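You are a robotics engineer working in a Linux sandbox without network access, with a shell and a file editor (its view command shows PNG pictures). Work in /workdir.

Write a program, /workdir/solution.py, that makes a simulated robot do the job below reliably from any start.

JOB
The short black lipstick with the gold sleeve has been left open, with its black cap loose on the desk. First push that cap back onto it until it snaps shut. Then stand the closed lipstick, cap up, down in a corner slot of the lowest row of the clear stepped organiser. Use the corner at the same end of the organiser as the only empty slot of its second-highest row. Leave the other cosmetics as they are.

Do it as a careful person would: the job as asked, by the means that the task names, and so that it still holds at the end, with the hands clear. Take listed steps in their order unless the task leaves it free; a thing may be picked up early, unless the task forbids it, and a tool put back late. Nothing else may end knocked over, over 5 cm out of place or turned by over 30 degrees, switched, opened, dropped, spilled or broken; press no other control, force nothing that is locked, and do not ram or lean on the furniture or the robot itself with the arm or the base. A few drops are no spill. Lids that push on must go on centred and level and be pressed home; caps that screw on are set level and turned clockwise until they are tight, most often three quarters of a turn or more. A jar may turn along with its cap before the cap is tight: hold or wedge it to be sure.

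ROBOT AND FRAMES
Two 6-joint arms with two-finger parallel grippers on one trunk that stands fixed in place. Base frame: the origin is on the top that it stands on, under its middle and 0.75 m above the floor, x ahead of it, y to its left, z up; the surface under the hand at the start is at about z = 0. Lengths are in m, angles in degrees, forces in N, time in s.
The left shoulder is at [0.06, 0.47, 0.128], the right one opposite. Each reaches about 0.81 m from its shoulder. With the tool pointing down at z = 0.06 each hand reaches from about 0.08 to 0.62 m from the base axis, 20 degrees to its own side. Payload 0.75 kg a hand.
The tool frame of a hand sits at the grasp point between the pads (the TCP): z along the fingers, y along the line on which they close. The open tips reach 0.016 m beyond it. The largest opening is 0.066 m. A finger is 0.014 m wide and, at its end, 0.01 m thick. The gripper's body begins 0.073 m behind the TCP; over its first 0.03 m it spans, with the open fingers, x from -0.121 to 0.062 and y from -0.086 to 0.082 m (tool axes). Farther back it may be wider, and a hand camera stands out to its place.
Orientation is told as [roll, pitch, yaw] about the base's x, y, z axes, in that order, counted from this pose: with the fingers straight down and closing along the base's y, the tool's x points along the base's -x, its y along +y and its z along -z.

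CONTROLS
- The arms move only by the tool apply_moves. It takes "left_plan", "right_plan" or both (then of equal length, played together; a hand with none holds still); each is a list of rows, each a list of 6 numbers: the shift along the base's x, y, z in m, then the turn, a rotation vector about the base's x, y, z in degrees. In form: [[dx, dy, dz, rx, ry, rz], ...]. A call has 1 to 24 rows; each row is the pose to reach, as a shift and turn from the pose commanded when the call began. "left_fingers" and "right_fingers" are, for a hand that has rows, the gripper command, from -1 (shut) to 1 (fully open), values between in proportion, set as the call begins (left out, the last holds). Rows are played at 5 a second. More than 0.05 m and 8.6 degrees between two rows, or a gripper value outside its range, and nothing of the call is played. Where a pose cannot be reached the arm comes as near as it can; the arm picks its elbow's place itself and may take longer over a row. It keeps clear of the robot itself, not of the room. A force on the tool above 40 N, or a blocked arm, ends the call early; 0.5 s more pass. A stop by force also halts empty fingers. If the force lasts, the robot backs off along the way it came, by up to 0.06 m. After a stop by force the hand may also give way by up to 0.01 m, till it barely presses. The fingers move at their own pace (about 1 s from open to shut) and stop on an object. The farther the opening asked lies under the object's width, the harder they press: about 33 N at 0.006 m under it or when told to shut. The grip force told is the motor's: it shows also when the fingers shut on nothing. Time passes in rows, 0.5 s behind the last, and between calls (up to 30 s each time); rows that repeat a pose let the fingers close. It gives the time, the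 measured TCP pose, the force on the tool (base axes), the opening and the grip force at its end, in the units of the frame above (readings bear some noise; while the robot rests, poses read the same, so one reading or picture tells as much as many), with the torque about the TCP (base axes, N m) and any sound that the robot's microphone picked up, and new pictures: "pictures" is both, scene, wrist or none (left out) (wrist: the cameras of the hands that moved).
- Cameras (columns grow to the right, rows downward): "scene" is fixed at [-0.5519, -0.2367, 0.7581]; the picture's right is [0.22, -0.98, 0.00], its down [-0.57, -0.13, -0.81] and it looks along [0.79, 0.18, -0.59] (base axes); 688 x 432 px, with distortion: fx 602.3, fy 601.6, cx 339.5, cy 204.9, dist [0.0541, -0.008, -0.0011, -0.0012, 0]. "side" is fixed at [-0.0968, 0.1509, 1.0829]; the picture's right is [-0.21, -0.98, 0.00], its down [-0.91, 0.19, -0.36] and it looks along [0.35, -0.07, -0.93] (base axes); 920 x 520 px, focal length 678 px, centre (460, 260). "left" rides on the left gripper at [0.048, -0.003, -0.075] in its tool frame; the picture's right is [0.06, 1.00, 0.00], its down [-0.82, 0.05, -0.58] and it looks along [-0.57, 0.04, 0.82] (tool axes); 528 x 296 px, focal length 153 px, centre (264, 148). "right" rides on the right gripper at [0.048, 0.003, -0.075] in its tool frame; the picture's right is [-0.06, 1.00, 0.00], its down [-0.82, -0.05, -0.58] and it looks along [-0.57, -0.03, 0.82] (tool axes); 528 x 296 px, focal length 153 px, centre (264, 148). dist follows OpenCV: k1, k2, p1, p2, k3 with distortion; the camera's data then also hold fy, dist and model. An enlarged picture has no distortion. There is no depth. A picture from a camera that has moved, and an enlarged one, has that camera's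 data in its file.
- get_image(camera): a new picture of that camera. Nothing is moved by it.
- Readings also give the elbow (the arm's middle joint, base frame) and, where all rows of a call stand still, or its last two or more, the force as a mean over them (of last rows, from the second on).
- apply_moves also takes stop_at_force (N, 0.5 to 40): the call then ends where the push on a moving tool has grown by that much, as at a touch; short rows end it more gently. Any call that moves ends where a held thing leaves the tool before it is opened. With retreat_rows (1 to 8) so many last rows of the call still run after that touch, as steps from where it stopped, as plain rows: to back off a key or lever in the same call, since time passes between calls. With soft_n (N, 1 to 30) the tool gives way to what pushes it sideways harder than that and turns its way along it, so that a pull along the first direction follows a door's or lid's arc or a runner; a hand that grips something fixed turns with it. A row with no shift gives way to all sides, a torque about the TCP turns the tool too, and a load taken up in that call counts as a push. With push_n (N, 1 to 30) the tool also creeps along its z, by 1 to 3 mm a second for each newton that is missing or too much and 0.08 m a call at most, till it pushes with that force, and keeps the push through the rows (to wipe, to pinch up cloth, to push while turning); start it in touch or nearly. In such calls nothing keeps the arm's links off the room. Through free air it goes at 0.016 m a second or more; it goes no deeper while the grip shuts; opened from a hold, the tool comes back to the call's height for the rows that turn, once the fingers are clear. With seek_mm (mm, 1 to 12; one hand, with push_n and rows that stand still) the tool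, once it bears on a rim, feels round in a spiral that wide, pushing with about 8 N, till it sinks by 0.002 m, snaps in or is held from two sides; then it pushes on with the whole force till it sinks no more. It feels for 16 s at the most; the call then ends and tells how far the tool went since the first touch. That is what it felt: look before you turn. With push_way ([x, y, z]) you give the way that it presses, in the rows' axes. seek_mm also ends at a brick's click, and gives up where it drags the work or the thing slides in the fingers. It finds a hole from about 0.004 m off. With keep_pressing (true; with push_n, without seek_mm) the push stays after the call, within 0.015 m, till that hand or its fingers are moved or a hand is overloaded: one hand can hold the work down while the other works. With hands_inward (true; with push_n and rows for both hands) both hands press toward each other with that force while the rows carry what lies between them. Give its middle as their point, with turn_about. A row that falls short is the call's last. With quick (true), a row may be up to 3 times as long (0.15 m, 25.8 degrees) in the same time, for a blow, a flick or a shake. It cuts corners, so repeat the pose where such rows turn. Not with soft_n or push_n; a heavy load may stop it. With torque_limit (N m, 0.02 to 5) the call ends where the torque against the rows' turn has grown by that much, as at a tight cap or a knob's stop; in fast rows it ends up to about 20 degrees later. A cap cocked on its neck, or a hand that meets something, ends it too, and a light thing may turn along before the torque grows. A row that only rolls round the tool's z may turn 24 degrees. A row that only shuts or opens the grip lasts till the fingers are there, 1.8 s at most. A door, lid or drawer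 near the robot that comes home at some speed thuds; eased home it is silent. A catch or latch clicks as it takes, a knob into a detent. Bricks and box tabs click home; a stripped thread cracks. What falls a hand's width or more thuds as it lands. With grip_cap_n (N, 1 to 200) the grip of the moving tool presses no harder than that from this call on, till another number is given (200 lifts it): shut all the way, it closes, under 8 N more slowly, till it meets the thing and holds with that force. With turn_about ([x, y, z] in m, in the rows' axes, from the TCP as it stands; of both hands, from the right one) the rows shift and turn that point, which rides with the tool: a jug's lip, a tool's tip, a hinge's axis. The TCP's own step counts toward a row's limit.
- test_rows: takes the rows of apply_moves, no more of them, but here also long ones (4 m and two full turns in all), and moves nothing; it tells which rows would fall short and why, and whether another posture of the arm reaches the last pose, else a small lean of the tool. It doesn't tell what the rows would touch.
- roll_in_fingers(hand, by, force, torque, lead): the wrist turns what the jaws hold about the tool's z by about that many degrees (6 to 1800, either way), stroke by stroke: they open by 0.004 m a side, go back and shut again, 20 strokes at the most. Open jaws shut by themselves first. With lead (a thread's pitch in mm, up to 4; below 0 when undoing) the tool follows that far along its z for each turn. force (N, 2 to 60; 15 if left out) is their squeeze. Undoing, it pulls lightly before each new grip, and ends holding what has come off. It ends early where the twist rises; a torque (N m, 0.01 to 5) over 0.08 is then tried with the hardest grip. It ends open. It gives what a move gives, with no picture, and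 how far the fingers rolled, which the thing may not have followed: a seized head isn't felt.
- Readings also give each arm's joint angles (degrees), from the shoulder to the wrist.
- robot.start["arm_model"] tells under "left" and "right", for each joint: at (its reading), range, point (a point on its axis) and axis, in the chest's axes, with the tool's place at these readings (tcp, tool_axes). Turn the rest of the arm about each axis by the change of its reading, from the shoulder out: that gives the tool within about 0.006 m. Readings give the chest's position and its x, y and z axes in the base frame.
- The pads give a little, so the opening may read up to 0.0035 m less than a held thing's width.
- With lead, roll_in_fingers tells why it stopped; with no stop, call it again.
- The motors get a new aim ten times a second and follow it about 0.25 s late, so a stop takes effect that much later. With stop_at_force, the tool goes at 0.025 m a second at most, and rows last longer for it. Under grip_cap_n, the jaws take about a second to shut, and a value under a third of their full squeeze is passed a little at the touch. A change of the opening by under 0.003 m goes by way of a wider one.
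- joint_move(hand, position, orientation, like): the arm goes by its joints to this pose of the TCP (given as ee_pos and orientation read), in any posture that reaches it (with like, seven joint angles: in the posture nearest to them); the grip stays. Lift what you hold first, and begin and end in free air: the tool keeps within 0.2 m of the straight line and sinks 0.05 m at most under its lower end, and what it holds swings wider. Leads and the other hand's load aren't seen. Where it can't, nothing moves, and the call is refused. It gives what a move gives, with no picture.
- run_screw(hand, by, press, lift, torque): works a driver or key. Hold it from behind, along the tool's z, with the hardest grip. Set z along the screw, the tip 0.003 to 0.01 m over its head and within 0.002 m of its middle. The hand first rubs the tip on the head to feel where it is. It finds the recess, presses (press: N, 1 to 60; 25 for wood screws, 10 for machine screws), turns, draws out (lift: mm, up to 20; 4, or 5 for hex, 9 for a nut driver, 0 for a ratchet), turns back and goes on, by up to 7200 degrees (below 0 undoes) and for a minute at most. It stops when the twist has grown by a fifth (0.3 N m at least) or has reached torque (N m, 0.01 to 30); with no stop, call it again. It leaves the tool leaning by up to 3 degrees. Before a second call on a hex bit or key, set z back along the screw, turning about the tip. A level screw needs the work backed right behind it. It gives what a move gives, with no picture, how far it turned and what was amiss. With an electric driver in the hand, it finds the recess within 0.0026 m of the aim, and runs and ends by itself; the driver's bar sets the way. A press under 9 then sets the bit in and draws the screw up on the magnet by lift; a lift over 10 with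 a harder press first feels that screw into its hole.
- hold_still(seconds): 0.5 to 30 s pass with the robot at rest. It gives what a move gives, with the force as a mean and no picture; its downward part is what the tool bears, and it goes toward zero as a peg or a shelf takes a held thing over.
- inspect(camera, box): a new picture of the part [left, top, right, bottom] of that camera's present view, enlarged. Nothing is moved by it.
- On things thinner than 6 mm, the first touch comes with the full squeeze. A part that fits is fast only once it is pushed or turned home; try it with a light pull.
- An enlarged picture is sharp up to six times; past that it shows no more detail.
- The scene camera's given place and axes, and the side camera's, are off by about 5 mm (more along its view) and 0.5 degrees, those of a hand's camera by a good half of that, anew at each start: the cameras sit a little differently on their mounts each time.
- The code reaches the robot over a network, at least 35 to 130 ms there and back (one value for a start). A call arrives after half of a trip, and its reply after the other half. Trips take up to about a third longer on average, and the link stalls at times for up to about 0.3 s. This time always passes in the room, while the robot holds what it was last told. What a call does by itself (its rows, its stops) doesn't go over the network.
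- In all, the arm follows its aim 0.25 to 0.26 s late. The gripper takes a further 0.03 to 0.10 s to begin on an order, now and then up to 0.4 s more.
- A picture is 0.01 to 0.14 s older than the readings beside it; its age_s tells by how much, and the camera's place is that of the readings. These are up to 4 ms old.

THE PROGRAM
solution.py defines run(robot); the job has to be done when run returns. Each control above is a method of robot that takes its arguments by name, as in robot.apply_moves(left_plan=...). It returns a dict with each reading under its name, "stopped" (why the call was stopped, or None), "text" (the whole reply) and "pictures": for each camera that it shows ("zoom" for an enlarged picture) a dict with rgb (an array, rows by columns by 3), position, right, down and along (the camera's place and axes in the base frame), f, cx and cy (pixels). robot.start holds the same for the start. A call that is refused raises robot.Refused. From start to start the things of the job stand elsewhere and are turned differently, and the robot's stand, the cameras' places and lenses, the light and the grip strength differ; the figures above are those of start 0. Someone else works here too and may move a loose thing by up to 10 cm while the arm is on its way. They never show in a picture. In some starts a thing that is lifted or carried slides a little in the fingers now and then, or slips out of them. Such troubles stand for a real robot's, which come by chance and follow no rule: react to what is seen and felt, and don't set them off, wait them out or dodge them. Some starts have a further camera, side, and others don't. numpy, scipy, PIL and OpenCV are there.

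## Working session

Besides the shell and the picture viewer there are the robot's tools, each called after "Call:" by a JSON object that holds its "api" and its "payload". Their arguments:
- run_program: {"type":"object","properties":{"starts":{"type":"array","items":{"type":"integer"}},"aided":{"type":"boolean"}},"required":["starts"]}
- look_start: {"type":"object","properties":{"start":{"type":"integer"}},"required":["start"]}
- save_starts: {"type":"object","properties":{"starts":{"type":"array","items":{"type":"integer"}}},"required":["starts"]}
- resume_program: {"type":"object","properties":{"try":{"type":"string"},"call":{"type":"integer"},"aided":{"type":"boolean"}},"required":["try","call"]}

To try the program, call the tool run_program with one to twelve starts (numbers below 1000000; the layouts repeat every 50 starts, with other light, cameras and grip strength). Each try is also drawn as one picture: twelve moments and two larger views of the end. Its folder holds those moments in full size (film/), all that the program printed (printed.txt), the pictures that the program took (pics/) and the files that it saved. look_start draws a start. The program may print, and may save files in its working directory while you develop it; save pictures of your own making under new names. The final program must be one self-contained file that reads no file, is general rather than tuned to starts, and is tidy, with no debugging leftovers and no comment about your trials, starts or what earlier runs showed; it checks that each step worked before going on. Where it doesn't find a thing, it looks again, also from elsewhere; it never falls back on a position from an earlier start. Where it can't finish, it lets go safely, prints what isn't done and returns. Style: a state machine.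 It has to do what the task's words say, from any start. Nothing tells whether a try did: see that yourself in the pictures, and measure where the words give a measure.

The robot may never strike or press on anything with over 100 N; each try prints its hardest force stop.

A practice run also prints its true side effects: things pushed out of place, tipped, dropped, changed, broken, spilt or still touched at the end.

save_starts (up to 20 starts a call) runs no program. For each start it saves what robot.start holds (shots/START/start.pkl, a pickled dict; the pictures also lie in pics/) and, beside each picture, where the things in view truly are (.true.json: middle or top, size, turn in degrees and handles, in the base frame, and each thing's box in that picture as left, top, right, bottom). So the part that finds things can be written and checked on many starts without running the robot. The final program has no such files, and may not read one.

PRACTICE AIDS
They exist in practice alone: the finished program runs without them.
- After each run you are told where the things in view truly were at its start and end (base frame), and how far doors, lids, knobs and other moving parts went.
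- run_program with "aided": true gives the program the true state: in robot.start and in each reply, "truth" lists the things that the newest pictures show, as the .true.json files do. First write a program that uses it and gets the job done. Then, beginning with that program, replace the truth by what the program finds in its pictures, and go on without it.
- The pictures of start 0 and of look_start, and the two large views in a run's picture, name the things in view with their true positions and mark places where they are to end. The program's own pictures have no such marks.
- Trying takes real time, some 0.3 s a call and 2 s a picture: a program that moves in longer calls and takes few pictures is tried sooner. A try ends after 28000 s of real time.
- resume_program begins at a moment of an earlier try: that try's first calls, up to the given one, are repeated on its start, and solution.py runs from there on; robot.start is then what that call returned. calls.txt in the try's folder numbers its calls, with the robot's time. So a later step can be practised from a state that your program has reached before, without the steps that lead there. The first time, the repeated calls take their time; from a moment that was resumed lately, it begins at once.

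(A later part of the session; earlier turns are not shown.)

View /workdir/runs/037_start223/film.png

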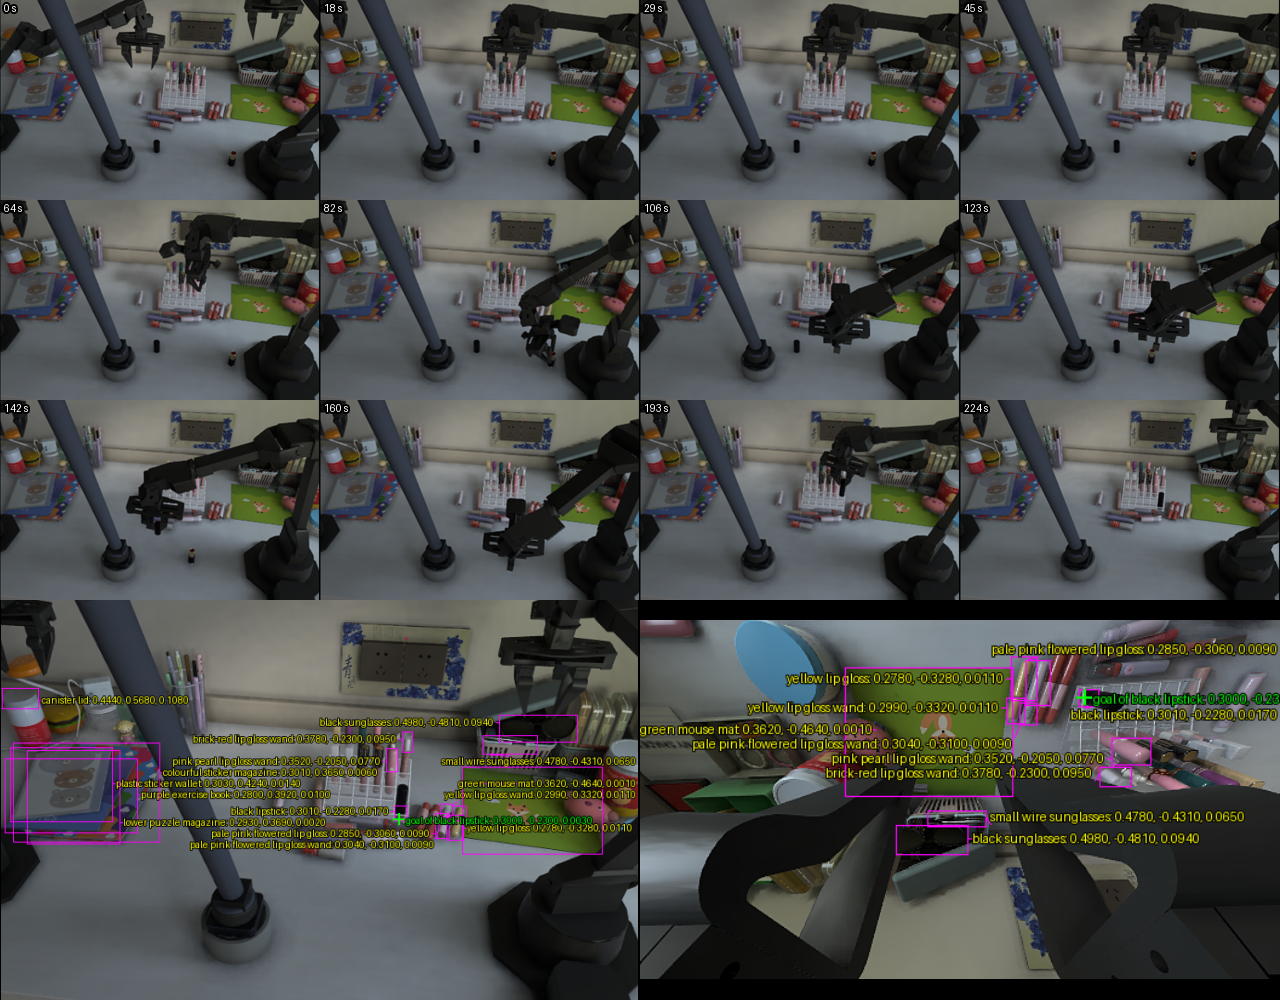

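Call:
{"api": "run_program", "payload": {"starts": [40,41,42,43,44,45,46,47,48,49]}}

```text
start 40: the program ran to its end; ended at 139 s after 127 calls; force stops 0; side effects: none; picture: runs/038_start40/film.png
truly, at the start (base frame, m): black lipstick middle [0.007, -0.244, 0.014], turned -180.0 degrees; front row sixth slot top [0.3, -0.18, 0.003], turned -89.0 degrees; white charger plug middle [0.523, 0.494, 0.087], turned -131.0 degrees; canister lid middle [0.444, 0.618, 0.108], turned -30.0 degrees; lamp head middle [0.5, 0.62, 0.153], turned to -0.1 degrees (shut -15.0, open 50.0); sweet tub lid middle [0.401, -0.58, 0.109], turned -128.0 degrees; white charger cord middle [0.448, 0.566, 0.039]; clear green box lid middle [0.542, 0.434, 0.073], turned to -0.0 degrees (shut 0.0, open 115.0); yellow lamb figure middle [0.476, 0.424, 0.026], turned -55.0 degrees; clear jar lid middle [0.534, 0.497, 0.055], turned -90.0 degrees; mint pen cap middle [0.516, 0.321, 0.13], turned -59.0 degrees; plastic sticker wallet middle [0.303, 0.474, 0.014], turned -72.0 degrees; round hamster figure middle [0.496, 0.354, 0.048], turned -62.0 degrees; red and white canister middle [0.444, 0.618, 0.056], turned -30.0 degrees; green-capped pen cap middle [0.502, 0.292, 0.123], turned -59.0 degrees; black sunglasses middle [0.498, -0.431, 0.094], turned -98.0 degrees
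truly, at the end (base frame, m): black lipstick middle [0.327, -0.18, 0.022], turned 149.0 degrees; front row sixth slot top [0.3, -0.18, 0.003], turned -89.0 degrees; white charger plug middle [0.523, 0.494, 0.087], turned -131.0 degrees; canister lid middle [0.444, 0.618, 0.108], turned -30.0 degrees; lamp head middle [0.5, 0.62, 0.153], turned to -0.1 degrees (shut -15.0, open 50.0); white charger cord middle [0.448, 0.566, 0.039]; clear green box lid middle [0.542, 0.434, 0.073], turned to -0.0 degrees (shut 0.0, open 115.0); yellow lamb figure middle [0.476, 0.424, 0.026], turned -55.0 degrees; clear jar lid middle [0.534, 0.497, 0.055], turned -90.0 degrees; mint pen cap middle [0.516, 0.321, 0.13], turned -59.0 degrees; plastic sticker wallet middle [0.303, 0.474, 0.014], turned -72.0 degrees; round hamster figure middle [0.496, 0.354, 0.048], turned -62.0 degrees; red and white canister middle [0.444, 0.618, 0.056], turned -30.0 degrees; green-capped pen cap middle [0.502, 0.292, 0.123], turned -59.0 degrees; colourful sticker magazine middle [0.301, 0.415, 0.006], turned -87.0 degrees; purple exercise book middle [0.28, 0.442, 0.01], turned -85.0 degrees
truly, parts that move: lamp head turns from -15 (shut) to 50 (open) degrees: -0.1 at the start, -0.1 to -0.1 on the way, -0.1 at the end; clear green box lid turns from 0 (shut) to 115 (open) degrees: -0 at the start, -0 to -0 on the way, -0 at the end; black lipstick sleeve turns from 0 (shut) to 300 (open) degrees: -0 at the start, -0 to 2 on the way, 2 at the end; black lipstick bullet slides from 0 (shut) to 14 (open) mm: -0 at the start, -0 to 0.1 on the way, 0.1 at the end
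Done: the lipstick is capped and stands in the corner slot.

start 41: the program ran to its end; ended at 114 s after 81 calls; force stops 0; side effects: none; picture: runs/038_start41/film.png
truly, at the start (base frame, m): black lipstick middle [0.098, -0.256, 0.014], turned -164.0 degrees; front row sixth slot top [0.35, -0.18, 0.003], turned -89.0 degrees; black sunglasses middle [0.548, -0.431, 0.094], turned -98.0 degrees; sweet tub lid middle [0.451, -0.58, 0.109], turned -128.0 degrees; canister lid middle [0.494, 0.618, 0.108], turned -30.0 degrees; small wire sunglasses middle [0.528, -0.381, 0.065], turned -90.0 degrees; plastic sticker wallet middle [0.353, 0.474, 0.014], turned -72.0 degrees; lamp head middle [0.55, 0.62, 0.153], turned to -0.1 degrees (shut -15.0, open 50.0); grey-blue glasses sleeve middle [0.593, -0.395, 0.122], turned -90.0 degrees; powder compact lid middle [0.4, -0.516, 0.025], turned to 0.1 degrees (shut 0.0, open 100.0); pale pink basket right handle middle [0.569, -0.451, 0.079], turned to -0.0 degrees (shut 0.0, open 104.0); white charger plug middle [0.573, 0.494, 0.087], turned -131.0 degrees; purple exercise book middle [0.33, 0.442, 0.01], turned -85.0 degrees; green mouse mat middle [0.412, -0.414, 0.001], turned -93.0 degrees; powder compact catch middle [0.378, -0.497, 0.01], slid to -0.0 (shut 0.0, open 0.002); grey-blue basket left handle middle [0.569, -0.491, 0.079], turned to -0.0 degrees (shut 0.0, open 104.0)
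truly, at the end (base frame, m): black lipstick middle [0.351, -0.177, 0.017], turned 180.0 degrees; front row sixth slot top [0.351, -0.18, 0.003], turned -89.0 degrees; canister lid middle [0.494, 0.618, 0.108], turned -30.0 degrees; plastic sticker wallet middle [0.353, 0.474, 0.014], turned -72.0 degrees; lamp head middle [0.55, 0.62, 0.153], turned to -0.1 degrees (shut -15.0, open 50.0); white charger plug middle [0.573, 0.494, 0.087], turned -131.0 degrees; purple exercise book middle [0.33, 0.442, 0.01], turned -85.0 degrees; colourful sticker magazine middle [0.351, 0.415, 0.006], turned -87.0 degrees; white charger cord middle [0.498, 0.566, 0.039]; cream jar lid middle [0.298, -0.573, 0.05], turned -115.0 degrees; mint pen cap middle [0.566, 0.321, 0.13], turned -59.0 degrees; lower puzzle magazine middle [0.343, 0.419, 0.002], turned -87.0 degrees; yellow lamb figure middle [0.526, 0.424, 0.026], turned -55.0 degrees; sweet tub lid middle [0.451, -0.58, 0.109], turned -128.0 degrees; clear green box lid middle [0.592, 0.434, 0.073], turned to -0.0 degrees (shut 0.0, open 115.0); short black pen cap middle [0.581, 0.325, 0.123], turned -58.0 degrees
truly, parts that move: lamp head turns from -15 (shut) to 50 (open) degrees: -0.1 at the start, -0.1 to -0.1 on the way, -0.1 at the end; powder compact lid turns from 0 (shut) to 100 (open) degrees: 0.1 at the start, 0.1 to 0.1 on the way, 0.1 at the end; pale pink basket right handle turns from 0 (shut) to 104 (open) degrees: -0 at the start, -0 to -0 on the way, -0 at the end; powder compact catch slides from 0 (shut) to 2 (open) mm: -0 at the start, -0 to -0 on the way, -0 at the end; grey-blue basket left handle turns from 0 (shut) to 104 (open) degrees: -0 at the start, -0 to -0 on the way, -0 at the end;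 black lipstick sleeve turns from 0 (shut) to 300 (open) degrees: -0 at the start, -0 to 0.9 on the way, 0.5 at the end; black lipstick bullet slides from 0 (shut) to 14 (open) mm: -0 at the start, -0 to -0 on the way, 0 at the end; clear green box lid turns from 0 (shut) to 115 (open) degrees: -0 at the start, -0 to -0 on the way, -0 at the end
Done: the lipstick is capped and stands in the corner slot.

start 42: the program ran to its end; ended at 122 s after 92 calls; force stops 0; side effects: none; picture: runs/038_start42/film.png
truly, at the start (base frame, m): black lipstick middle [0.013, -0.206, 0.014], turned 140.0 degrees; front row sixth slot top [0.3, -0.18, 0.003], turned -89.0 degrees; white charger plug middle [0.523, 0.494, 0.087], turned -131.0 degrees; canister lid middle [0.444, 0.618, 0.108], turned -30.0 degrees; lamp head middle [0.5, 0.62, 0.153], turned to -0.1 degrees (shut -15.0, open 50.0); clear green box lid middle [0.542, 0.434, 0.073], turned to -0.0 degrees (shut 0.0, open 115.0); mint pen cap middle [0.516, 0.321, 0.13], turned -59.0 degrees; white charger cord middle [0.448, 0.566, 0.039]; yellow lamb figure middle [0.476, 0.424, 0.026], turned -55.0 degrees; clear jar lid middle [0.534, 0.497, 0.055], turned -90.0 degrees; short black pen cap middle [0.531, 0.325, 0.123], turned -58.0 degrees; plastic sticker wallet middle [0.303, 0.474, 0.014], turned -72.0 degrees; green-capped pen cap middle [0.502, 0.292, 0.123], turned -59.0 degrees; round hamster figure middle [0.496, 0.354, 0.048], turned -62.0 degrees; red and white canister middle [0.444, 0.618, 0.056], turned -30.0 degrees; colourful sticker magazine middle [0.301, 0.415, 0.006], turned -87.0 degrees
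truly, at the end (base frame, m): black lipstick middle [0.301, -0.179, 0.017], turned 105.0 degrees; front row sixth slot top [0.3, -0.18, 0.003], turned -89.0 degrees; white charger plug middle [0.523, 0.494, 0.087], turned -131.0 degrees; canister lid middle [0.444, 0.618, 0.108], turned -30.0 degrees; lamp head middle [0.5, 0.62, 0.153], turned to -0.1 degrees (shut -15.0, open 50.0); clear green box lid middle [0.542, 0.434, 0.073], turned to -0.0 degrees (shut 0.0, open 115.0); mint pen cap middle [0.516, 0.321, 0.13], turned -59.0 degrees; white charger cord middle [0.448, 0.566, 0.039]; yellow lamb figure middle [0.476, 0.424, 0.026], turned -55.0 degrees; clear jar lid middle [0.534, 0.497, 0.055], turned -90.0 degrees; short black pen cap middle [0.531, 0.325, 0.123], turned -58.0 degrees; plastic sticker wallet middle [0.303, 0.474, 0.014], turned -72.0 degrees; green-capped pen cap middle [0.502, 0.292, 0.123], turned -59.0 degrees; round hamster figure middle [0.496, 0.354, 0.048], turned -62.0 degrees; red and white canister middle [0.444, 0.618, 0.056], turned -30.0 degrees; colourful sticker magazine middle [0.301, 0.415, 0.006], turned -87.0 degrees
truly, parts that move: lamp head turns from -15 (shut) to 50 (open) degrees: -0.1 at the start, -0.1 to -0.1 on the way, -0.1 at the end; clear green box lid turns from 0 (shut) to 115 (open) degrees: -0 at the start, -0 to -0 on the way, -0 at the end; black lipstick sleeve turns from 0 (shut) to 300 (open) degrees: -0 at the start, -0 to -0 on the way, -0 at the end; black lipstick bullet slides from 0 (shut) to 14 (open) mm: -0 at the start, -0 to -0 on the way, -0 at the end
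Done: the lipstick is capped and stands in the corner slot.

start 43: the program ran to its end; ended at 121 s after 87 calls; force stops 0; side effects: none; picture: runs/038_start43/film.png
truly, at the start (base frame, m): black lipstick middle [0.155, -0.153, 0.014], turned 83.0 degrees; front row sixth slot top [0.35, -0.18, 0.003], turned -89.0 degrees; square dusty pink lip gloss wand middle [0.401, -0.051, 0.079], turned -90.0 degrees; beige square lip gloss wand middle [0.427, -0.05, 0.103], turned -90.0 degrees; square mauve-pink lip gloss wand middle [0.401, -0.077, 0.078], turned -90.0 degrees; plum lip gloss wand middle [0.427, -0.072, 0.103], turned -90.0 degrees; black-capped rosewood lip gloss wand middle [0.401, -0.105, 0.078], turned -90.0 degrees; dark teal lip gloss wand middle [0.427, -0.097, 0.103], turned -90.0 degrees; lilac lip gloss wand middle [0.268, -0.033, 0.009], turned -6.0 degrees; coral lip gloss wand middle [0.299, -0.044, 0.007], turned 4.0 degrees; square dusty pink lip gloss middle [0.401, -0.051, 0.054], turned -90.0 degrees; red and white lipstick middle [0.237, -0.031, 0.01], turned 174.0 degrees; beige square lip gloss middle [0.427, -0.05, 0.074], turned -90.0 degrees; lilac lip gloss middle [0.266, -0.055, 0.008], turned -6.0 degrees; black-capped terracotta lip gloss wand middle [0.402, -0.131, 0.078], turned -90.0 degrees; pink rosette lip gloss wand middle [0.427, -0.124, 0.102], turned -90.0 degrees
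truly, at the end (base frame, m): black lipstick middle [0.352, -0.178, 0.017], turned 84.0 degrees; front row sixth slot top [0.351, -0.179, 0.003], turned -89.0 degrees; cream jar lid middle [0.298, -0.573, 0.05], turned -115.0 degrees; purple exercise book middle [0.33, 0.442, 0.01], turned -85.0 degrees; plastic sticker wallet middle [0.353, 0.474, 0.014], turned -72.0 degrees; sweet tub lid middle [0.451, -0.58, 0.109], turned -128.0 degrees; colourful sticker magazine middle [0.351, 0.415, 0.006], turned -87.0 degrees; lower puzzle magazine middle [0.343, 0.419, 0.002], turned -87.0 degrees; powder compact catch middle [0.378, -0.497, 0.01], slid to -0.0 (shut 0.0, open 0.002); powder compact lid middle [0.4, -0.516, 0.025], turned to 0.1 degrees (shut 0.0, open 100.0); green mouse mat middle [0.412, -0.414, 0.001], turned -93.0 degrees; white cream jar middle [0.298, -0.573, 0.027], turned -115.0 degrees; yellow lip gloss middle [0.328, -0.278, 0.011], turned -102.0 degrees; pink piglet powder compact middle [0.4, -0.516, 0.008], turned -132.0 degrees; yellow lip gloss wand middle [0.349, -0.282, 0.011], turned -102.0 degrees; black sunglasses middle [0.548, -0.431, 0.094], turned -98.0 degrees
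truly, parts that move: powder compact lid turns from 0 (shut) to 100 (open) degrees: 0.1 at the start, 0.1 to 0.1 on the way, 0.1 at the end; powder compact catch slides from 0 (shut) to 2 (open) mm: -0 at the start, -0 to -0 on the way, -0 at the end; black lipstick sleeve turns from 0 (shut) to 300 (open) degrees: -0 at the start, -0 to 1.2 on the way, 1.2 at the end; black lipstick bullet slides from 0 (shut) to 14 (open) mm: -0 at the start, -0 to 0.1 on the way, 0.1 at the end
Done: the lipstick is capped and stands in the corner slot.

start 44: the program ran to its end; ended at 128 s after 90 calls; force stops 0; side effects: none; picture: runs/038_start44/film.png
truly, at the start (base frame, m): black lipstick middle [0.099, -0.104, 0.014], turned 138.0 degrees; front row sixth slot top [0.3, -0.18, 0.003], turned -89.0 degrees; square dusty pink lip gloss wand middle [0.351, -0.051, 0.079], turned -90.0 degrees; beige square lip gloss wand middle [0.377, -0.05, 0.103], turned -90.0 degrees; plum lip gloss wand middle [0.377, -0.072, 0.103], turned -90.0 degrees; square mauve-pink lip gloss wand middle [0.351, -0.077, 0.078], turned -90.0 degrees; dark teal lip gloss wand middle [0.377, -0.097, 0.103], turned -90.0 degrees; black-capped rosewood lip gloss wand middle [0.351, -0.105, 0.078], turned -90.0 degrees; beige square lip gloss middle [0.377, -0.05, 0.074], turned -90.0 degrees; square dusty pink lip gloss middle [0.351, -0.051, 0.054], turned -90.0 degrees; plum lip gloss middle [0.377, -0.072, 0.075], turned -90.0 degrees; pink rosette lip gloss wand middle [0.377, -0.124, 0.102], turned -90.0 degrees; square mauve-pink lip gloss middle [0.351, -0.077, 0.054], turned -90.0 degrees; black-capped terracotta lip gloss wand middle [0.352, -0.131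, 0.078], turned -90.0 degrees; dark teal lip gloss middle [0.377, -0.097, 0.075], turned -90.0 degrees; slim nude lip gloss middle [0.314, -0.024, 0.007], turned -83.0 degrees
truly, at the end (base frame, m): black lipstick middle [0.3, -0.18, 0.017], turned 113.0 degrees; front row sixth slot top [0.3, -0.18, 0.003], turned -89.0 degrees; sweet tub lid middle [0.401, -0.58, 0.109], turned -128.0 degrees; black sunglasses middle [0.498, -0.431, 0.094], turned -98.0 degrees; powder compact lid middle [0.35, -0.516, 0.025], turned to 0.1 degrees (shut 0.0, open 100.0); powder compact catch middle [0.328, -0.497, 0.01], slid to -0.0 (shut 0.0, open 0.002); cream jar lid middle [0.248, -0.573, 0.05], turned -115.0 degrees; purple exercise book middle [0.28, 0.442, 0.01], turned -85.0 degrees; small wire sunglasses middle [0.478, -0.381, 0.065], turned -90.0 degrees; plastic sticker wallet middle [0.303, 0.474, 0.014], turned -72.0 degrees; green mouse mat middle [0.362, -0.414, 0.001], turned -93.0 degrees; colourful sticker magazine middle [0.301, 0.415, 0.006], turned -87.0 degrees; lower puzzle magazine middle [0.293, 0.419, 0.002], turned -87.0 degrees; pink piglet powder compact middle [0.35, -0.516, 0.008], turned -132.0 degrees; mint pen cap middle [0.516, 0.321, 0.13], turned -59.0 degrees; green-capped pen cap middle [0.502, 0.292, 0.123], turned -59.0 degrees
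truly, parts that move: powder compact lid turns from 0 (shut) to 100 (open) degrees: 0.1 at the start, 0.1 to 0.1 on the way, 0.1 at the end; powder compact catch slides from 0 (shut) to 2 (open) mm: -0 at the start, -0 to -0 on the way, -0 at the end; black lipstick sleeve turns from 0 (shut) to 300 (open) degrees: -0 at the start, -0 to 0.3 on the way, 0.2 at the end; black lipstick bullet slides from 0 (shut) to 14 (open) mm: -0 at the start, -0 to -0 on the way, 0 at the end
Done: the lipstick is capped and stands in the corner slot.

start 45: the program ran to its end; ended at 110 s after 87 calls; force stops 0; side effects: none; picture: runs/038_start45/film.png
truly, at the start (base frame, m): black lipstick middle [0.065, -0.099, 0.014], turned 90.0 degrees; front row sixth slot top [0.35, -0.18, 0.003], turned -89.0 degrees; plastic sticker wallet middle [0.353, 0.475, 0.014], turned -72.0 degrees; canister lid middle [0.494, 0.618, 0.108], turned -30.0 degrees; purple exercise book middle [0.33, 0.442, 0.01], turned -85.0 degrees; colourful sticker magazine middle [0.351, 0.415, 0.006], turned -87.0 degrees; lower puzzle magazine middle [0.343, 0.419, 0.002], turned -87.0 degrees; white charger cord middle [0.498, 0.567, 0.039]; white charger plug middle [0.572, 0.494, 0.087], turned -131.0 degrees; lamp head middle [0.55, 0.62, 0.153], turned to -0.1 degrees (shut -15.0, open 50.0); yellow lamb figure middle [0.526, 0.424, 0.026], turned -55.0 degrees; mint pen cap middle [0.566, 0.321, 0.13], turned -59.0 degrees; red and white canister middle [0.494, 0.618, 0.056], turned -30.0 degrees; clear green box lid middle [0.592, 0.434, 0.073], turned to -0.0 degrees (shut 0.0, open 115.0); clear jar lid middle [0.584, 0.497, 0.055], turned -90.0 degrees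; round hamster figure middle [0.546, 0.354, 0.048], turned -62.0 degrees
truly, at the end (base frame, m): black lipstick middle [0.351, -0.178, 0.017], turned 42.0 degrees; front row sixth slot top [0.351, -0.18, 0.003], turned -89.0 degrees; plastic sticker wallet middle [0.353, 0.475, 0.014], turned -72.0 degrees; canister lid middle [0.494, 0.618, 0.108], turned -30.0 degrees; purple exercise book middle [0.33, 0.442, 0.01], turned -85.0 degrees; colourful sticker magazine middle [0.351, 0.415, 0.006], turned -87.0 degrees; lower puzzle magazine middle [0.343, 0.419, 0.002], turned -87.0 degrees; white charger cord middle [0.498, 0.567, 0.039]; white charger plug middle [0.572, 0.494, 0.087], turned -131.0 degrees; lamp head middle [0.55, 0.62, 0.153], turned to -0.1 degrees (shut -15.0, open 50.0); yellow lamb figure middle [0.526, 0.424, 0.026], turned -55.0 degrees; mint pen cap middle [0.566, 0.321, 0.13], turned -59.0 degrees; red and white canister middle [0.494, 0.618, 0.056], turned -30.0 degrees; clear green box lid middle [0.592, 0.434, 0.073], turned to -0.0 degrees (shut 0.0, open 115.0); clear jar lid middle [0.584, 0.497, 0.055], turned -90.0 degrees; round hamster figure middle [0.546, 0.354, 0.048], turned -62.0 degrees
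truly, parts that move: lamp head turns from -15 (shut) to 50 (open) degrees: -0.1 at the start, -0.1 to -0.1 on the way, -0.1 at the end; clear green box lid turns from 0 (shut) to 115 (open) degrees: -0 at the start, -0 to -0 on the way, -0 at the end; black lipstick sleeve turns from 0 (shut) to 300 (open) degrees: -0 at the start, -0 to 2.7 on the way, 2.7 at the end; black lipstick bullet slides from 0 (shut) to 14 (open) mm: -0 at the start, -0 to 0.1 on the way, 0.1 at the end
Done: the lipstick is capped and stands in the corner slot.

start 46: the program ran to its end; ended at 109 s after 78 calls; force stops 0; side effects: none; picture: runs/038_start46/film.png
truly, at the start (base frame, m): black lipstick middle [0.121, -0.272, 0.014], turned -93.0 degrees; front row sixth slot top [0.35, -0.18, 0.003], turned -89.0 degrees; canister lid middle [0.494, 0.618, 0.108], turned -30.0 degrees; lamp head middle [0.55, 0.62, 0.153], turned to -0.1 degrees (shut -15.0, open 50.0); sweet tub lid middle [0.451, -0.58, 0.109], turned -128.0 degrees; cream jar lid middle [0.298, -0.573, 0.05], turned -115.0 degrees; plastic sticker wallet middle [0.353, 0.475, 0.014], turned -72.0 degrees; white charger plug middle [0.572, 0.494, 0.087], turned -131.0 degrees; mint pen cap middle [0.566, 0.321, 0.13], turned -59.0 degrees; purple exercise book middle [0.33, 0.442, 0.01], turned -85.0 degrees; white charger cord middle [0.498, 0.567, 0.039]; powder compact lid middle [0.4, -0.516, 0.025], turned to 0.1 degrees (shut 0.0, open 100.0); colourful sticker magazine middle [0.351, 0.415, 0.006], turned -87.0 degrees; powder compact catch middle [0.378, -0.496, 0.01], slid to -0.0 (shut 0.0, open 0.002); lower puzzle magazine middle [0.343, 0.419, 0.002], turned -87.0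 degrees; short black pen cap middle [0.581, 0.325, 0.123], turned -58.0 degrees
truly, at the end (base frame, m): black lipstick middle [0.351, -0.18, 0.017], turned -88.0 degrees; front row sixth slot top [0.351, -0.18, 0.003], turned -89.0 degrees; canister lid middle [0.494, 0.618, 0.108], turned -30.0 degrees; lamp head middle [0.55, 0.62, 0.153], turned to -0.1 degrees (shut -15.0, open 50.0); plastic sticker wallet middle [0.353, 0.475, 0.014], turned -72.0 degrees; cream jar lid middle [0.298, -0.573, 0.05], turned -115.0 degrees; white charger plug middle [0.572, 0.494, 0.087], turned -131.0 degrees; mint pen cap middle [0.566, 0.321, 0.13], turned -59.0 degrees; purple exercise book middle [0.33, 0.442, 0.01], turned -85.0 degrees; white charger cord middle [0.498, 0.567, 0.039]; sweet tub lid middle [0.451, -0.58, 0.109], turned -128.0 degrees; colourful sticker magazine middle [0.351, 0.415, 0.006], turned -87.0 degrees; powder compact catch middle [0.378, -0.496, 0.01], slid to -0.0 (shut 0.0, open 0.002); powder compact lid middle [0.4, -0.516, 0.025], turned to 0.1 degrees (shut 0.0, open 100.0); lower puzzle magazine middle [0.343, 0.419, 0.002], turned -87.0 degrees; short black pen cap middle [0.581, 0.325, 0.123], turned -58.0 degrees
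truly, parts that move: lamp head turns from -15 (shut) to 50 (open) degrees: -0.1 at the start, -0.1 to -0.1 on the way, -0.1 at the end; powder compact lid turns from 0 (shut) to 100 (open) degrees: 0.1 at the start, 0.1 to 0.1 on the way, 0.1 at the end; powder compact catch slides from 0 (shut) to 2 (open) mm: -0 at the start, -0 to -0 on the way, -0 at the end; black lipstick sleeve turns from 0 (shut) to 300 (open) degrees: -0 at the start, -0 to 2.3 on the way, 2.3 at the end; black lipstick bullet slides from 0 (shut) to 14 (open) mm: -0 at the start, -0 to 0.1 on the way, 0.1 at the end
Done: the lipstick is capped and stands in the corner slot.

start 47: the program ran to its end; ended at 118 s after 82 calls; force stops 0; side effects: none; picture: runs/038_start47/film.png
truly, at the start (base frame, m): black lipstick middle [0.041, -0.212, 0.014], turned -67.0 degrees; front row sixth slot top [0.35, -0.23, 0.003], turned -89.0 degrees; square dusty pink lip gloss wand middle [0.401, -0.101, 0.079], turned -90.0 degrees; beige square lip gloss wand middle [0.427, -0.1, 0.103], turned -90.0 degrees; square mauve-pink lip gloss wand middle [0.401, -0.127, 0.078], turned -90.0 degrees; plum lip gloss wand middle [0.427, -0.122, 0.103], turned -90.0 degrees; lilac lip gloss wand middle [0.268, -0.083, 0.009], turned -6.0 degrees; blush pink lip gloss middle [0.363, 0.0, 0.009], turned -86.0 degrees; coral lip gloss wand middle [0.299, -0.094, 0.007], turned 4.0 degrees; square dusty pink lip gloss middle [0.401, -0.101, 0.054], turned -90.0 degrees; red and white lipstick middle [0.237, -0.081, 0.01], turned 174.0 degrees; beige square lip gloss middle [0.427, -0.1, 0.074], turned -90.0 degrees; dark teal lip gloss wand middle [0.427, -0.147, 0.103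], turned -90.0 degrees; slim nude lip gloss middle [0.364, -0.074, 0.007], turned -83.0 degrees; blush pink lip gloss wand middle [0.382, 0.002, 0.009], turned -86.0 degrees; black-capped rosewood lip gloss wand middle [0.401, -0.155, 0.078], turned -90.0 degrees
truly, at the end (base frame, m): black lipstick middle [0.351, -0.229, 0.017], turned -91.0 degrees; front row sixth slot top [0.35, -0.23, 0.003], turned -89.0 degrees; plastic sticker wallet middle [0.353, 0.424, 0.014], turned -72.0 degrees; purple exercise book middle [0.33, 0.392, 0.01], turned -85.0 degrees; yellow lip gloss middle [0.328, -0.328, 0.011], turned -102.0 degrees; yellow lip gloss wand middle [0.349, -0.332, 0.011], turned -102.0 degrees; brick-red lip gloss wand middle [0.428, -0.23, 0.095], turned -90.0 degrees; colourful sticker magazine middle [0.351, 0.365, 0.006], turned -87.0 degrees; pale pink flowered lip gloss middle [0.335, -0.306, 0.009], turned -101.0 degrees; lower puzzle magazine middle [0.343, 0.369, 0.002], turned -87.0 degrees; pale pink flowered lip gloss wand middle [0.354, -0.31, 0.009], turned -101.0 degrees; black lipstick cap middle [0.351, -0.229, 0.052], turned -101.0 degrees; deep coral capsule lip gloss middle [0.315, -0.283, 0.008], turned -101.0 degrees; green mouse mat middle [0.412, -0.464, 0.001], turned -93.0 degrees; deep coral capsule lip gloss wand middle [0.345, -0.289, 0.008], turned -101.0 degrees; pink pearl lip gloss wand middle [0.402, -0.205, 0.077], turned -90.0 degrees
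truly, parts that move: lamp head turns from -15 (shut) to 50 (open) degrees: -0.1 at the start, -0.1 to -0.1 on the way, -0.1 at the end; black lipstick sleeve turns from 0 (shut) to 300 (open) degrees: -0 at the start, -0 to 0.8 on the way, 0.8 at the end; black lipstick bullet slides from 0 (shut) to 14 (open) mm: -0 at the start, -0 to -0 on the way, 0 at the end
Done: the lipstick is capped and stands in the corner slot.

start 48: the program ran to its end; ended at 116 s after 79 calls; force stops 0; side effects: none; picture: runs/038_start48/film.png
truly, at the start (base frame, m): black lipstick middle [0.048, -0.136, 0.014], turned 39.0 degrees; front row sixth slot top [0.35, -0.18, 0.003], turned -89.0 degrees; square dusty pink lip gloss wand middle [0.401, -0.051, 0.079], turned -90.0 degrees; beige square lip gloss wand middle [0.427, -0.05, 0.103], turned -90.0 degrees; square mauve-pink lip gloss wand middle [0.401, -0.077, 0.078], turned -90.0 degrees; plum lip gloss wand middle [0.427, -0.072, 0.103], turned -90.0 degrees; black-capped rosewood lip gloss wand middle [0.401, -0.105, 0.078], turned -90.0 degrees; dark teal lip gloss wand middle [0.427, -0.097, 0.103], turned -90.0 degrees; lilac lip gloss wand middle [0.268, -0.033, 0.009], turned -6.0 degrees; square dusty pink lip gloss middle [0.401, -0.051, 0.054], turned -90.0 degrees; coral lip gloss wand middle [0.299, -0.044, 0.007], turned 4.0 degrees; beige square lip gloss middle [0.427, -0.05, 0.074], turned -90.0 degrees; black-capped terracotta lip gloss wand middle [0.402, -0.131, 0.078], turned -90.0 degrees; red and white lipstick middle [0.237, -0.031, 0.01], turned 174.0 degrees; pink rosette lip gloss wand middle [0.427, -0.124, 0.102], turned -90.0 degrees; lilac lip gloss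 middle [0.266, -0.055, 0.008], turned -6.0 degrees
truly, at the end (base frame, m): black lipstick middle [0.351, -0.18, 0.017], turned 19.0 degrees; front row sixth slot top [0.35, -0.18, 0.003], turned -89.0 degrees; cream jar lid middle [0.298, -0.573, 0.05], turned -115.0 degrees; purple exercise book middle [0.33, 0.442, 0.01], turned -85.0 degrees; plastic sticker wallet middle [0.353, 0.474, 0.014], turned -72.0 degrees; colourful sticker magazine middle [0.351, 0.415, 0.006], turned -87.0 degrees; lower puzzle magazine middle [0.343, 0.419, 0.002], turned -87.0 degrees; powder compact lid middle [0.4, -0.516, 0.025], turned to 0.1 degrees (shut 0.0, open 100.0); green mouse mat middle [0.412, -0.414, 0.001], turned -93.0 degrees; white cream jar middle [0.298, -0.573, 0.027], turned -115.0 degrees; yellow lip gloss middle [0.328, -0.278, 0.011], turned -102.0 degrees; yellow lip gloss wand middle [0.349, -0.282, 0.011], turned -102.0 degrees; pink piglet powder compact middle [0.4, -0.516, 0.008], turned -132.0 degrees; black sunglasses middle [0.548, -0.431, 0.094], turned -98.0 degrees; pale pink flowered lip gloss middle [0.335, -0.256, 0.009], turned -101.0 degrees; small wire sunglasses middle [0.528, -0.381, 0.065], turned -90.0 degrees
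truly, parts that move: black lipstick sleeve turns from 0 (shut) to 300 (open) degrees: -0 at the start, -0 to 4.6 on the way, 4.6 at the end; black lipstick bullet slides from 0 (shut) to 14 (open) mm: -0 at the start, -0 to 0.2 on the way, 0.2 at the end; powder compact catch slides from 0 (shut) to 2 (open) mm: -0 at the start, -0 to -0 on the way, -0 at the end; powder compact lid turns from 0 (shut) to 100 (open) degrees: 0.1 at the start, 0.1 to 0.1 on the way, 0.1 at the end
Done: the lipstick is capped and stands in the corner slot.

start 49: the program ran to its end; ended at 119 s after 86 calls; force stops 0; side effects: none; picture: runs/038_start49/film.png
truly, at the start (base frame, m): black lipstick middle [0.092, -0.144, 0.014], turned -161.0 degrees; front row sixth slot top [0.35, -0.18, 0.003], turned -89.0 degrees; cream jar lid middle [0.298, -0.573, 0.05], turned -115.0 degrees; canister lid middle [0.494, 0.618, 0.108], turned -30.0 degrees; sweet tub lid middle [0.451, -0.58, 0.109], turned -128.0 degrees; plastic sticker wallet middle [0.353, 0.475, 0.014], turned -72.0 degrees; lamp head middle [0.55, 0.62, 0.153], turned to -0.1 degrees (shut -15.0, open 50.0); purple exercise book middle [0.33, 0.442, 0.01], turned -85.0 degrees; powder compact lid middle [0.4, -0.516, 0.025], turned to 0.1 degrees (shut 0.0, open 100.0); white charger plug middle [0.572, 0.494, 0.087], turned -131.0 degrees; white cream jar middle [0.298, -0.573, 0.027], turned -115.0 degrees; colourful sticker magazine middle [0.351, 0.415, 0.006], turned -87.0 degrees; powder compact catch middle [0.378, -0.496, 0.01], slid to -0.0 (shut 0.0, open 0.002); white charger cord middle [0.498, 0.567, 0.039]; lower puzzle magazine middle [0.343, 0.419, 0.002], turned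 -87.0 degrees; mint pen cap middle [0.566, 0.321, 0.13], turned -59.0 degrees
truly, at the end (base frame, m): black lipstick middle [0.351, -0.18, 0.017], turned -175.0 degrees; front row sixth slot top [0.351, -0.18, 0.003], turned -89.0 degrees; canister lid middle [0.494, 0.618, 0.108], turned -30.0 degrees; plastic sticker wallet middle [0.353, 0.475, 0.014], turned -72.0 degrees; lamp head middle [0.55, 0.62, 0.153], turned to -0.1 degrees (shut -15.0, open 50.0); purple exercise book middle [0.33, 0.442, 0.01], turned -85.0 degrees; white charger plug middle [0.572, 0.494, 0.087], turned -131.0 degrees; colourful sticker magazine middle [0.351, 0.415, 0.006], turned -87.0 degrees; white charger cord middle [0.498, 0.567, 0.039]; lower puzzle magazine middle [0.343, 0.419, 0.002], turned -87.0 degrees; mint pen cap middle [0.566, 0.321, 0.13], turned -59.0 degrees; cream jar lid middle [0.298, -0.573, 0.05], turned -115.0 degrees; yellow lamb figure middle [0.526, 0.424, 0.026], turned -55.0 degrees; red and white canister middle [0.494, 0.618, 0.056], turned -30.0 degrees; clear green box lid middle [0.592, 0.434, 0.073], turned to -0.0 degrees (shut 0.0, open 115.0); short black pen cap middle [0.581, 0.325, 0.123], turned -58.0 degrees
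truly, parts that move: lamp head turns from -15 (shut) to 50 (open) degrees: -0.1 at the start, -0.1 to -0.1 on the way, -0.1 at the end; powder compact lid turns from 0 (shut) to 100 (open) degrees: 0.1 at the start, 0.1 to 0.1 on the way, 0.1 at the end; powder compact catch slides from 0 (shut) to 2 (open) mm: -0 at the start, -0 to -0 on the way, -0 at the end; black lipstick sleeve turns from 0 (shut) to 300 (open) degrees: -0 at the start, -0 to 0.8 on the way, 0.8 at the end; black lipstick bullet slides from 0 (shut) to 14 (open) mm: -0 at the start, -0 to -0 on the way, 0 at the end; clear green box lid turns from 0 (shut) to 115 (open) degrees: -0 at the start, -0 to -0 on the way, -0 at the end
Done: the lipstick is capped and stands in the corner slot.
```

View /workdir/runs/038_start40/film.png

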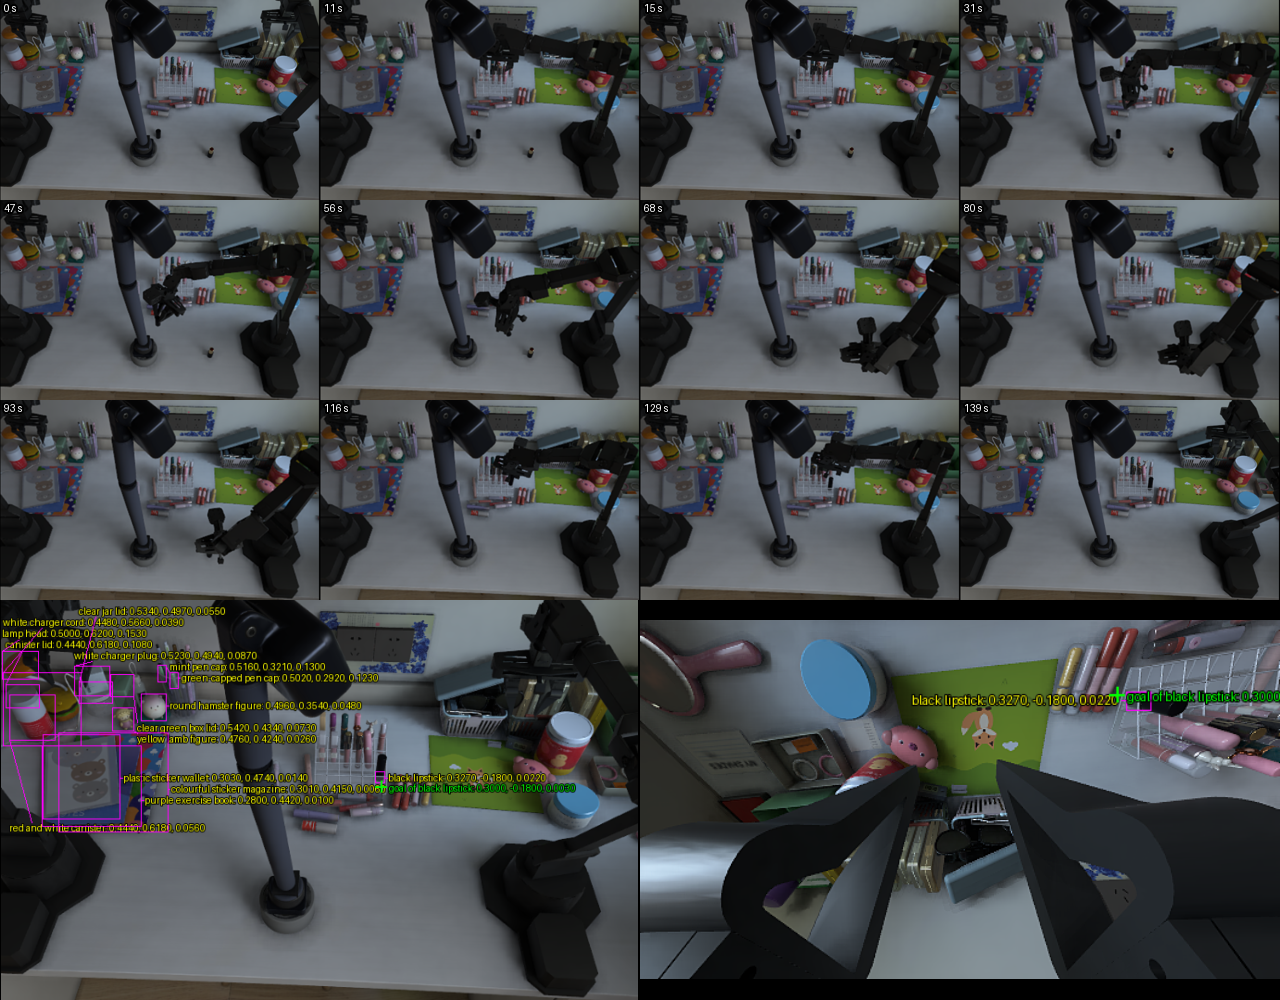

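```bash
cd /workdir; cat runs/038_start40/printed.txt; grep -v test_rows runs/038_start40/calls.txt | tr '\n' ';' | cut -c1-3000; echo; ls runs/038_start40 runs/038_start40/pics; cat lib.py | head -60; cat dev.py; cat pv.py
```

```text
Done: the lipstick is capped and stands in the corner slot.
1 0.8 s joint_move;2 0.9 s get_image;3 11.0 s apply_moves;4 12.2 s apply_moves;5 12.3 s inspect;6 13.3 s get_image;7 14.6 s inspect;9 14.9 s get_image;10 15.6 s inspect;54 31.0 s apply_moves;55 34.8 s apply_moves;56 34.9 s inspect;58 37.7 s apply_moves;59 37.8 s inspect;60 40.0 s apply_moves;61 40.1 s inspect;62 42.4 s apply_moves;63 46.6 s apply_moves;64 47.4 s joint_move;65 47.5 s inspect;66 47.6 s get_image;67 49.6 s inspect;69 55.8 s apply_moves;70 61.2 s apply_moves;71 62.4 s apply_moves;72 62.5 s inspect;73 62.6 s inspect;74 65.0 s apply_moves;75 65.1 s inspect;76 67.6 s apply_moves;77 67.7 s inspect;78 70.4 s apply_moves;79 70.5 s inspect;80 72.3 s apply_moves;81 72.3 s inspect;82 74.1 s apply_moves;83 74.2 s inspect;84 75.7 s apply_moves;85 75.8 s inspect;86 77.8 s apply_moves;87 77.9 s inspect;88 79.7 s apply_moves;89 79.8 s inspect;90 82.0 s apply_moves;91 82.1 s inspect;92 84.1 s apply_moves;93 84.2 s inspect;94 86.4 s apply_moves;95 86.6 s inspect;96 90.1 s apply_moves;97 92.7 s apply_moves;98 95.8 s apply_moves;99 96.6 s joint_move;100 96.7 s inspect;101 99.8 s apply_moves;102 104.7 s apply_moves;103 104.8 s inspect;104 104.9 s inspect;105 107.8 s apply_moves;106 107.8 s inspect;107 107.9 s inspect;108 111.3 s apply_moves;109 111.4 s inspect;110 113.1 s apply_moves;111 113.2 s inspect;112 115.5 s apply_moves;113 115.6 s inspect;114 117.1 s apply_moves;115 117.2 s inspect;116 119.5 s apply_moves;117 119.6 s inspect;118 122.0 s apply_moves;119 122.1 s inspect;120 123.9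 s apply_moves;121 123.9 s inspect;122 126.3 s apply_moves;123 129.4 s apply_moves;124 130.2 s joint_move;125 130.4 s inspect;126 134.2 s apply_moves;127 139.1 s apply_moves;

runs/038_start40:
calls.txt
film
film.png
pics
printed.txt
solution.py

runs/038_start40/pics:
000_left.json
000_left.png
000_right.json
000_right.png
000_scene.json
000_scene.png
000_side.json
000_side.png
002_scene.json
002_scene.png
006_zoom.json
006_zoom.png
007_scene.json
007_scene.png
008_zoom.json
008_zoom.png
010_scene.json
010_scene.png
011_zoom.json
011_zoom.png
060_zoom.json
060_zoom.png
064_zoom.json
064_zoom.png
066_zoom.json
066_zoom.png
071_zoom.json
071_zoom.png
072_scene.json
072_scene.png
073_zoom.json
073_zoom.png
080_zoom.json
080_zoom.png
081_zoom.json
081_zoom.png
083_zoom.json
083_zoom.png
086_zoom.json
086_zoom.png
088_zoom.json
088_zoom.png
090_zoom.json
090_zoom.png
093_zoom.json
093_zoom.png
095_zoom.json
095_zoom.png
097_zoom.json
097_zoom.png
100_zoom.json
100_zoom.png
102_zoom.json
102_zoom.png
104_zoom.json
104_zoom.png
107_zoom.json
107_zoom.png
113_zoom.json
113_zoom.png
117_zoom.json
117_zoom.png
118_zoom.json
118_zoom.png
121_zoom.json
121_zoom.png
122_zoom.json
122_zoom.png
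124_zoom.json
124_zoom.png
126_zoom.json
126_zoom.png
129_zoom.json
129_zoom.png
131_zoom.json
131_zoom.png
133_zoom.json
133_zoom.png
136_zoom.json
136_zoom.png
138_zoom.json
138_zoom.png
143_zoom.json
143_zoom.png
import glob
for _f in sorted(glob.glob('/workdir/p[0-9]_*.py')): exec(compile(open(_f).read(),_f,'exec'))
from mont import load,truth
from tile import tile
import pickle,time
np.set_printoptions(precision=2,suppress=True,linewidth=220)


import pickle as _pk, traceback as _tb, time as _time
np.set_printoptions(precision=1, suppress=True, linewidth=200)
_LOG = []; _FITS = []; _NOTES = []
def note(*a):
    t = next((o['time'] for n, k, o in _LOG[::-1] if 'time' in o), 0)
    _NOTES.append('#%d t=%.0f ' % (len(_LOG) - 1, t) + ' '.join(str(x) for x in a))
class _Rec:
    def __init__(s, r): s._r = r; s.start = r.start; s.Refused = r.Refused; _LOG.append(('start', {}, r.start))
    def __getattr__(s, n):
        def f(**k):
            try: o = getattr(s._r, n)(**k)
            except s.Refused as e: note('REFUSED', n, str(e)[:200]); raise
            _LOG.append((n, k, o))
            if o.get('stopped'): note('STOPPED', o['stopped'])
            if o.get('heard'): note('HEARD', o['heard'])
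            return o
        return f
_vinit = View.__init__
def _vi(self, p): _vinit(self, p); self.light = (len(_LOG) - 1, p['rgb'])
View.__init__ = _vi
_fit = fit
def fit(view, model, guess, hidden=None, *a, **k):
    pose, share = _fit(view, model, guess, hidden, *a, **k)
    pts, _, _, seen = model.outline(pose, view.eye)
    if hidden: seen = seen & ~hidden(pts, view.eye)
    if not _FITS or _FITS[-1][0] is not view.light: _FITS.append((view.light, {}))
    d = _FITS[-1][1]; key = getattr(model, 'name', 'org')
    if key not in d or share > d[key][2]: d[key] = (view.project(pts), seen & view.shows(view.project(pts)), share)
    return pose, share
def _show(x):
    if isinstance(x, Pose): return 'P%s ax%s' % (x.p * 1000, np.degrees(x.axis[:2]))
    if isinstance(x, Round): return x.name
    if isinstance(x, tuple): return ' '.join(_show(a) for a in x)
    if isinstance(x, np.ndarray): return str(x * 1000 if np.abs(x).max() < .2 else x)
    if isinstance(x, float): return '%.1f' % x
    return getattr(x, '__name__', str(x)[:20])
def _shares(): return ' '.join('%s=%.2f' % (k[:4], v[2]) for k, v in _FITS[-1][1].items()) if _FITS else ''
def _wrap(cls, name, extra=lambda s: ''):
    f = getattr(cls, name)
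    def g(self, *a, **k):
        try: r = f(self, *a, **k)
        except Setback as e:
            if not hasattr(e, 'told'): note('SETBACK in', name, ':', e, '|', _shares()); e.told = 1
            raise
        note(name, '->', _show(r), extra(self)); return r
    g.__name__ = name; setattr(cls, name, g)
for _n, _f in list(vars(Job).items()):
    if callable(_f) and _n not in ('__init__', 'run', 'views', 'mouth', 'put_cap', 'slot', 'over_slot', 'slot_view', 'bare_spots', 'cap_offset', 'slot_offset', 'choose_slot', 'find_slot_again', 'find', 'bring_cap', 'candidates'): _wrap(Job, _n)
_wrap(Job, 'find', lambda s: _shares())
for _n in ('choose_slot', 'find_slot_again'): _wrap(Job, _n, lambda s: 'col %s slot %s %s' % (s.column, _show(s.slot()), _shares()))
_wrap(Job, 'cap_offset', lambda s: 'lip %s capTilt %s %s' % (_show(s.lipstick), np.degrees(s.hand.thing.axis @ s.mouth().R)[:2], _shares()))
_wrap(Job, 'slot_offset', lambda s: 'slot %s tilt %s %s' % (_show(s.slot()), np.degrees(s.hand.thing.axis @ s.slot().R)[:2], _shares()))
_wrap(Job, 'bring_cap', lambda s: 'drift %s' % (-s.drift * 20000))
_wrap(Hand, 'choose_grip')
_wrap(Hand, 'spot', lambda s: _shares())
for _n in ('measure_load', 'grip', 'check_way_up'): _wrap(Hand, _n, lambda s: 'held %s w=%.1f %s' % (_show(s.held), s.width * 1000, _shares()))
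_wrap(Hand, 'push', lambda s: '%s F%s' % (s.pose.p * 1000, _LOG[-1][2].get('right_mean force')))
_MOVES = []
_mv = Arm.move
def _move(self, goal, step=0.025, free=True, **o):
    start = self.joints.copy(); path = self.route(start, goal, step); lever = self.chain(path[-1])[1][2]
    sag, fr = self.SAG * lever + self.extra_sag, self.FRICTION + self.LOAD_FRICTION * np.abs(lever) + self.extra_friction
    _mv(self, goal, step, free, **o)
    if self.side == 'right': _MOVES.append(dict(n=len(_LOG) - 1, start=start, path=path, sag=sag, fr=fr, end=self.joints.copy(), free=free))
Arm.move = _move
def _dump():
    _pk.dump(_MOVES, open('moves.pkl', 'wb'))
    open('notes.txt', 'w').write('\n'.join(_NOTES) + '\n')
    _pk.dump(_LOG, open('log.pkl', 'wb'))
    ims = []
    for view, fits in _FITS:
        im = np.ascontiguousarray((255 * (np.asarray(view[1])[..., ::-1] / 255) ** .75).astype(np.uint8))
        for j, (p, seen, share) in enumerate(fits.values()):
            for a in p[seen]: cv2.circle(im, (int(round(a[0])), int(round(a[1]))), 0, [(0, 255, 0), (255, 255, 0), (0, 0, 255)][j % 3], -1)
        im = cv2.resize(im, (528, 296), interpolation=cv2.INTER_AREA)[:, 84:-84].copy()
        cv2.putText(im, '#%d ' % view[0] + ' '.join('%s %.2f' % (k[:4], f[2]) for k, f in fits.items()), (3, 14), 0, .45, (0, 255, 255)); ims.append(im)
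    for k in range(0, len(ims), 20):
        part = ims[k:k + 20]; part += [np.zeros_like(part[0])] * (-len(part) % 5)
        cv2.imwrite('fits%d.png' % (k // 20), np.vstack([np.hstack(part[i:i + 5]) for i in range(0, len(part), 5)]))
_run = run
def run(robot):
    try: _run(_Rec(robot))
    except Exception: print(_tb.format_exc()); note(_tb.format_exc())
    finally: _dump()
import sys,pickle,cv2,numpy as np
from tile import tile
d=sys.argv[1]; L=pickle.load(open(f'runs/{d}/log.pkl','rb')); ims=[]
a,b=int(sys.argv[2]),int(sys.argv[3])
for i in range(a,b+1):
    n,k,o=L[i]
    print(i,n,'t=%.1f'%o.get('time',0),np.round(np.array(o.get('right_ee_pos',[0]))*1000,1),o.get('right_orientation'),o.get('right_mean force') or o.get('right_wrist_force'),o.get('heard'),o.get('stopped'))
    for c,p in (o.get('pictures') or {}).items():
        im=cv2.resize(np.asarray(p['rgb'])[...,::-1],(528,296)); cv2.putText(im,'#%d %s'%(i,k.get('camera')),(4,16),0,.5,(0,255,255)); ims.append(im)
if ims: cv2.imwrite('t.png',tile(ims,3))
```

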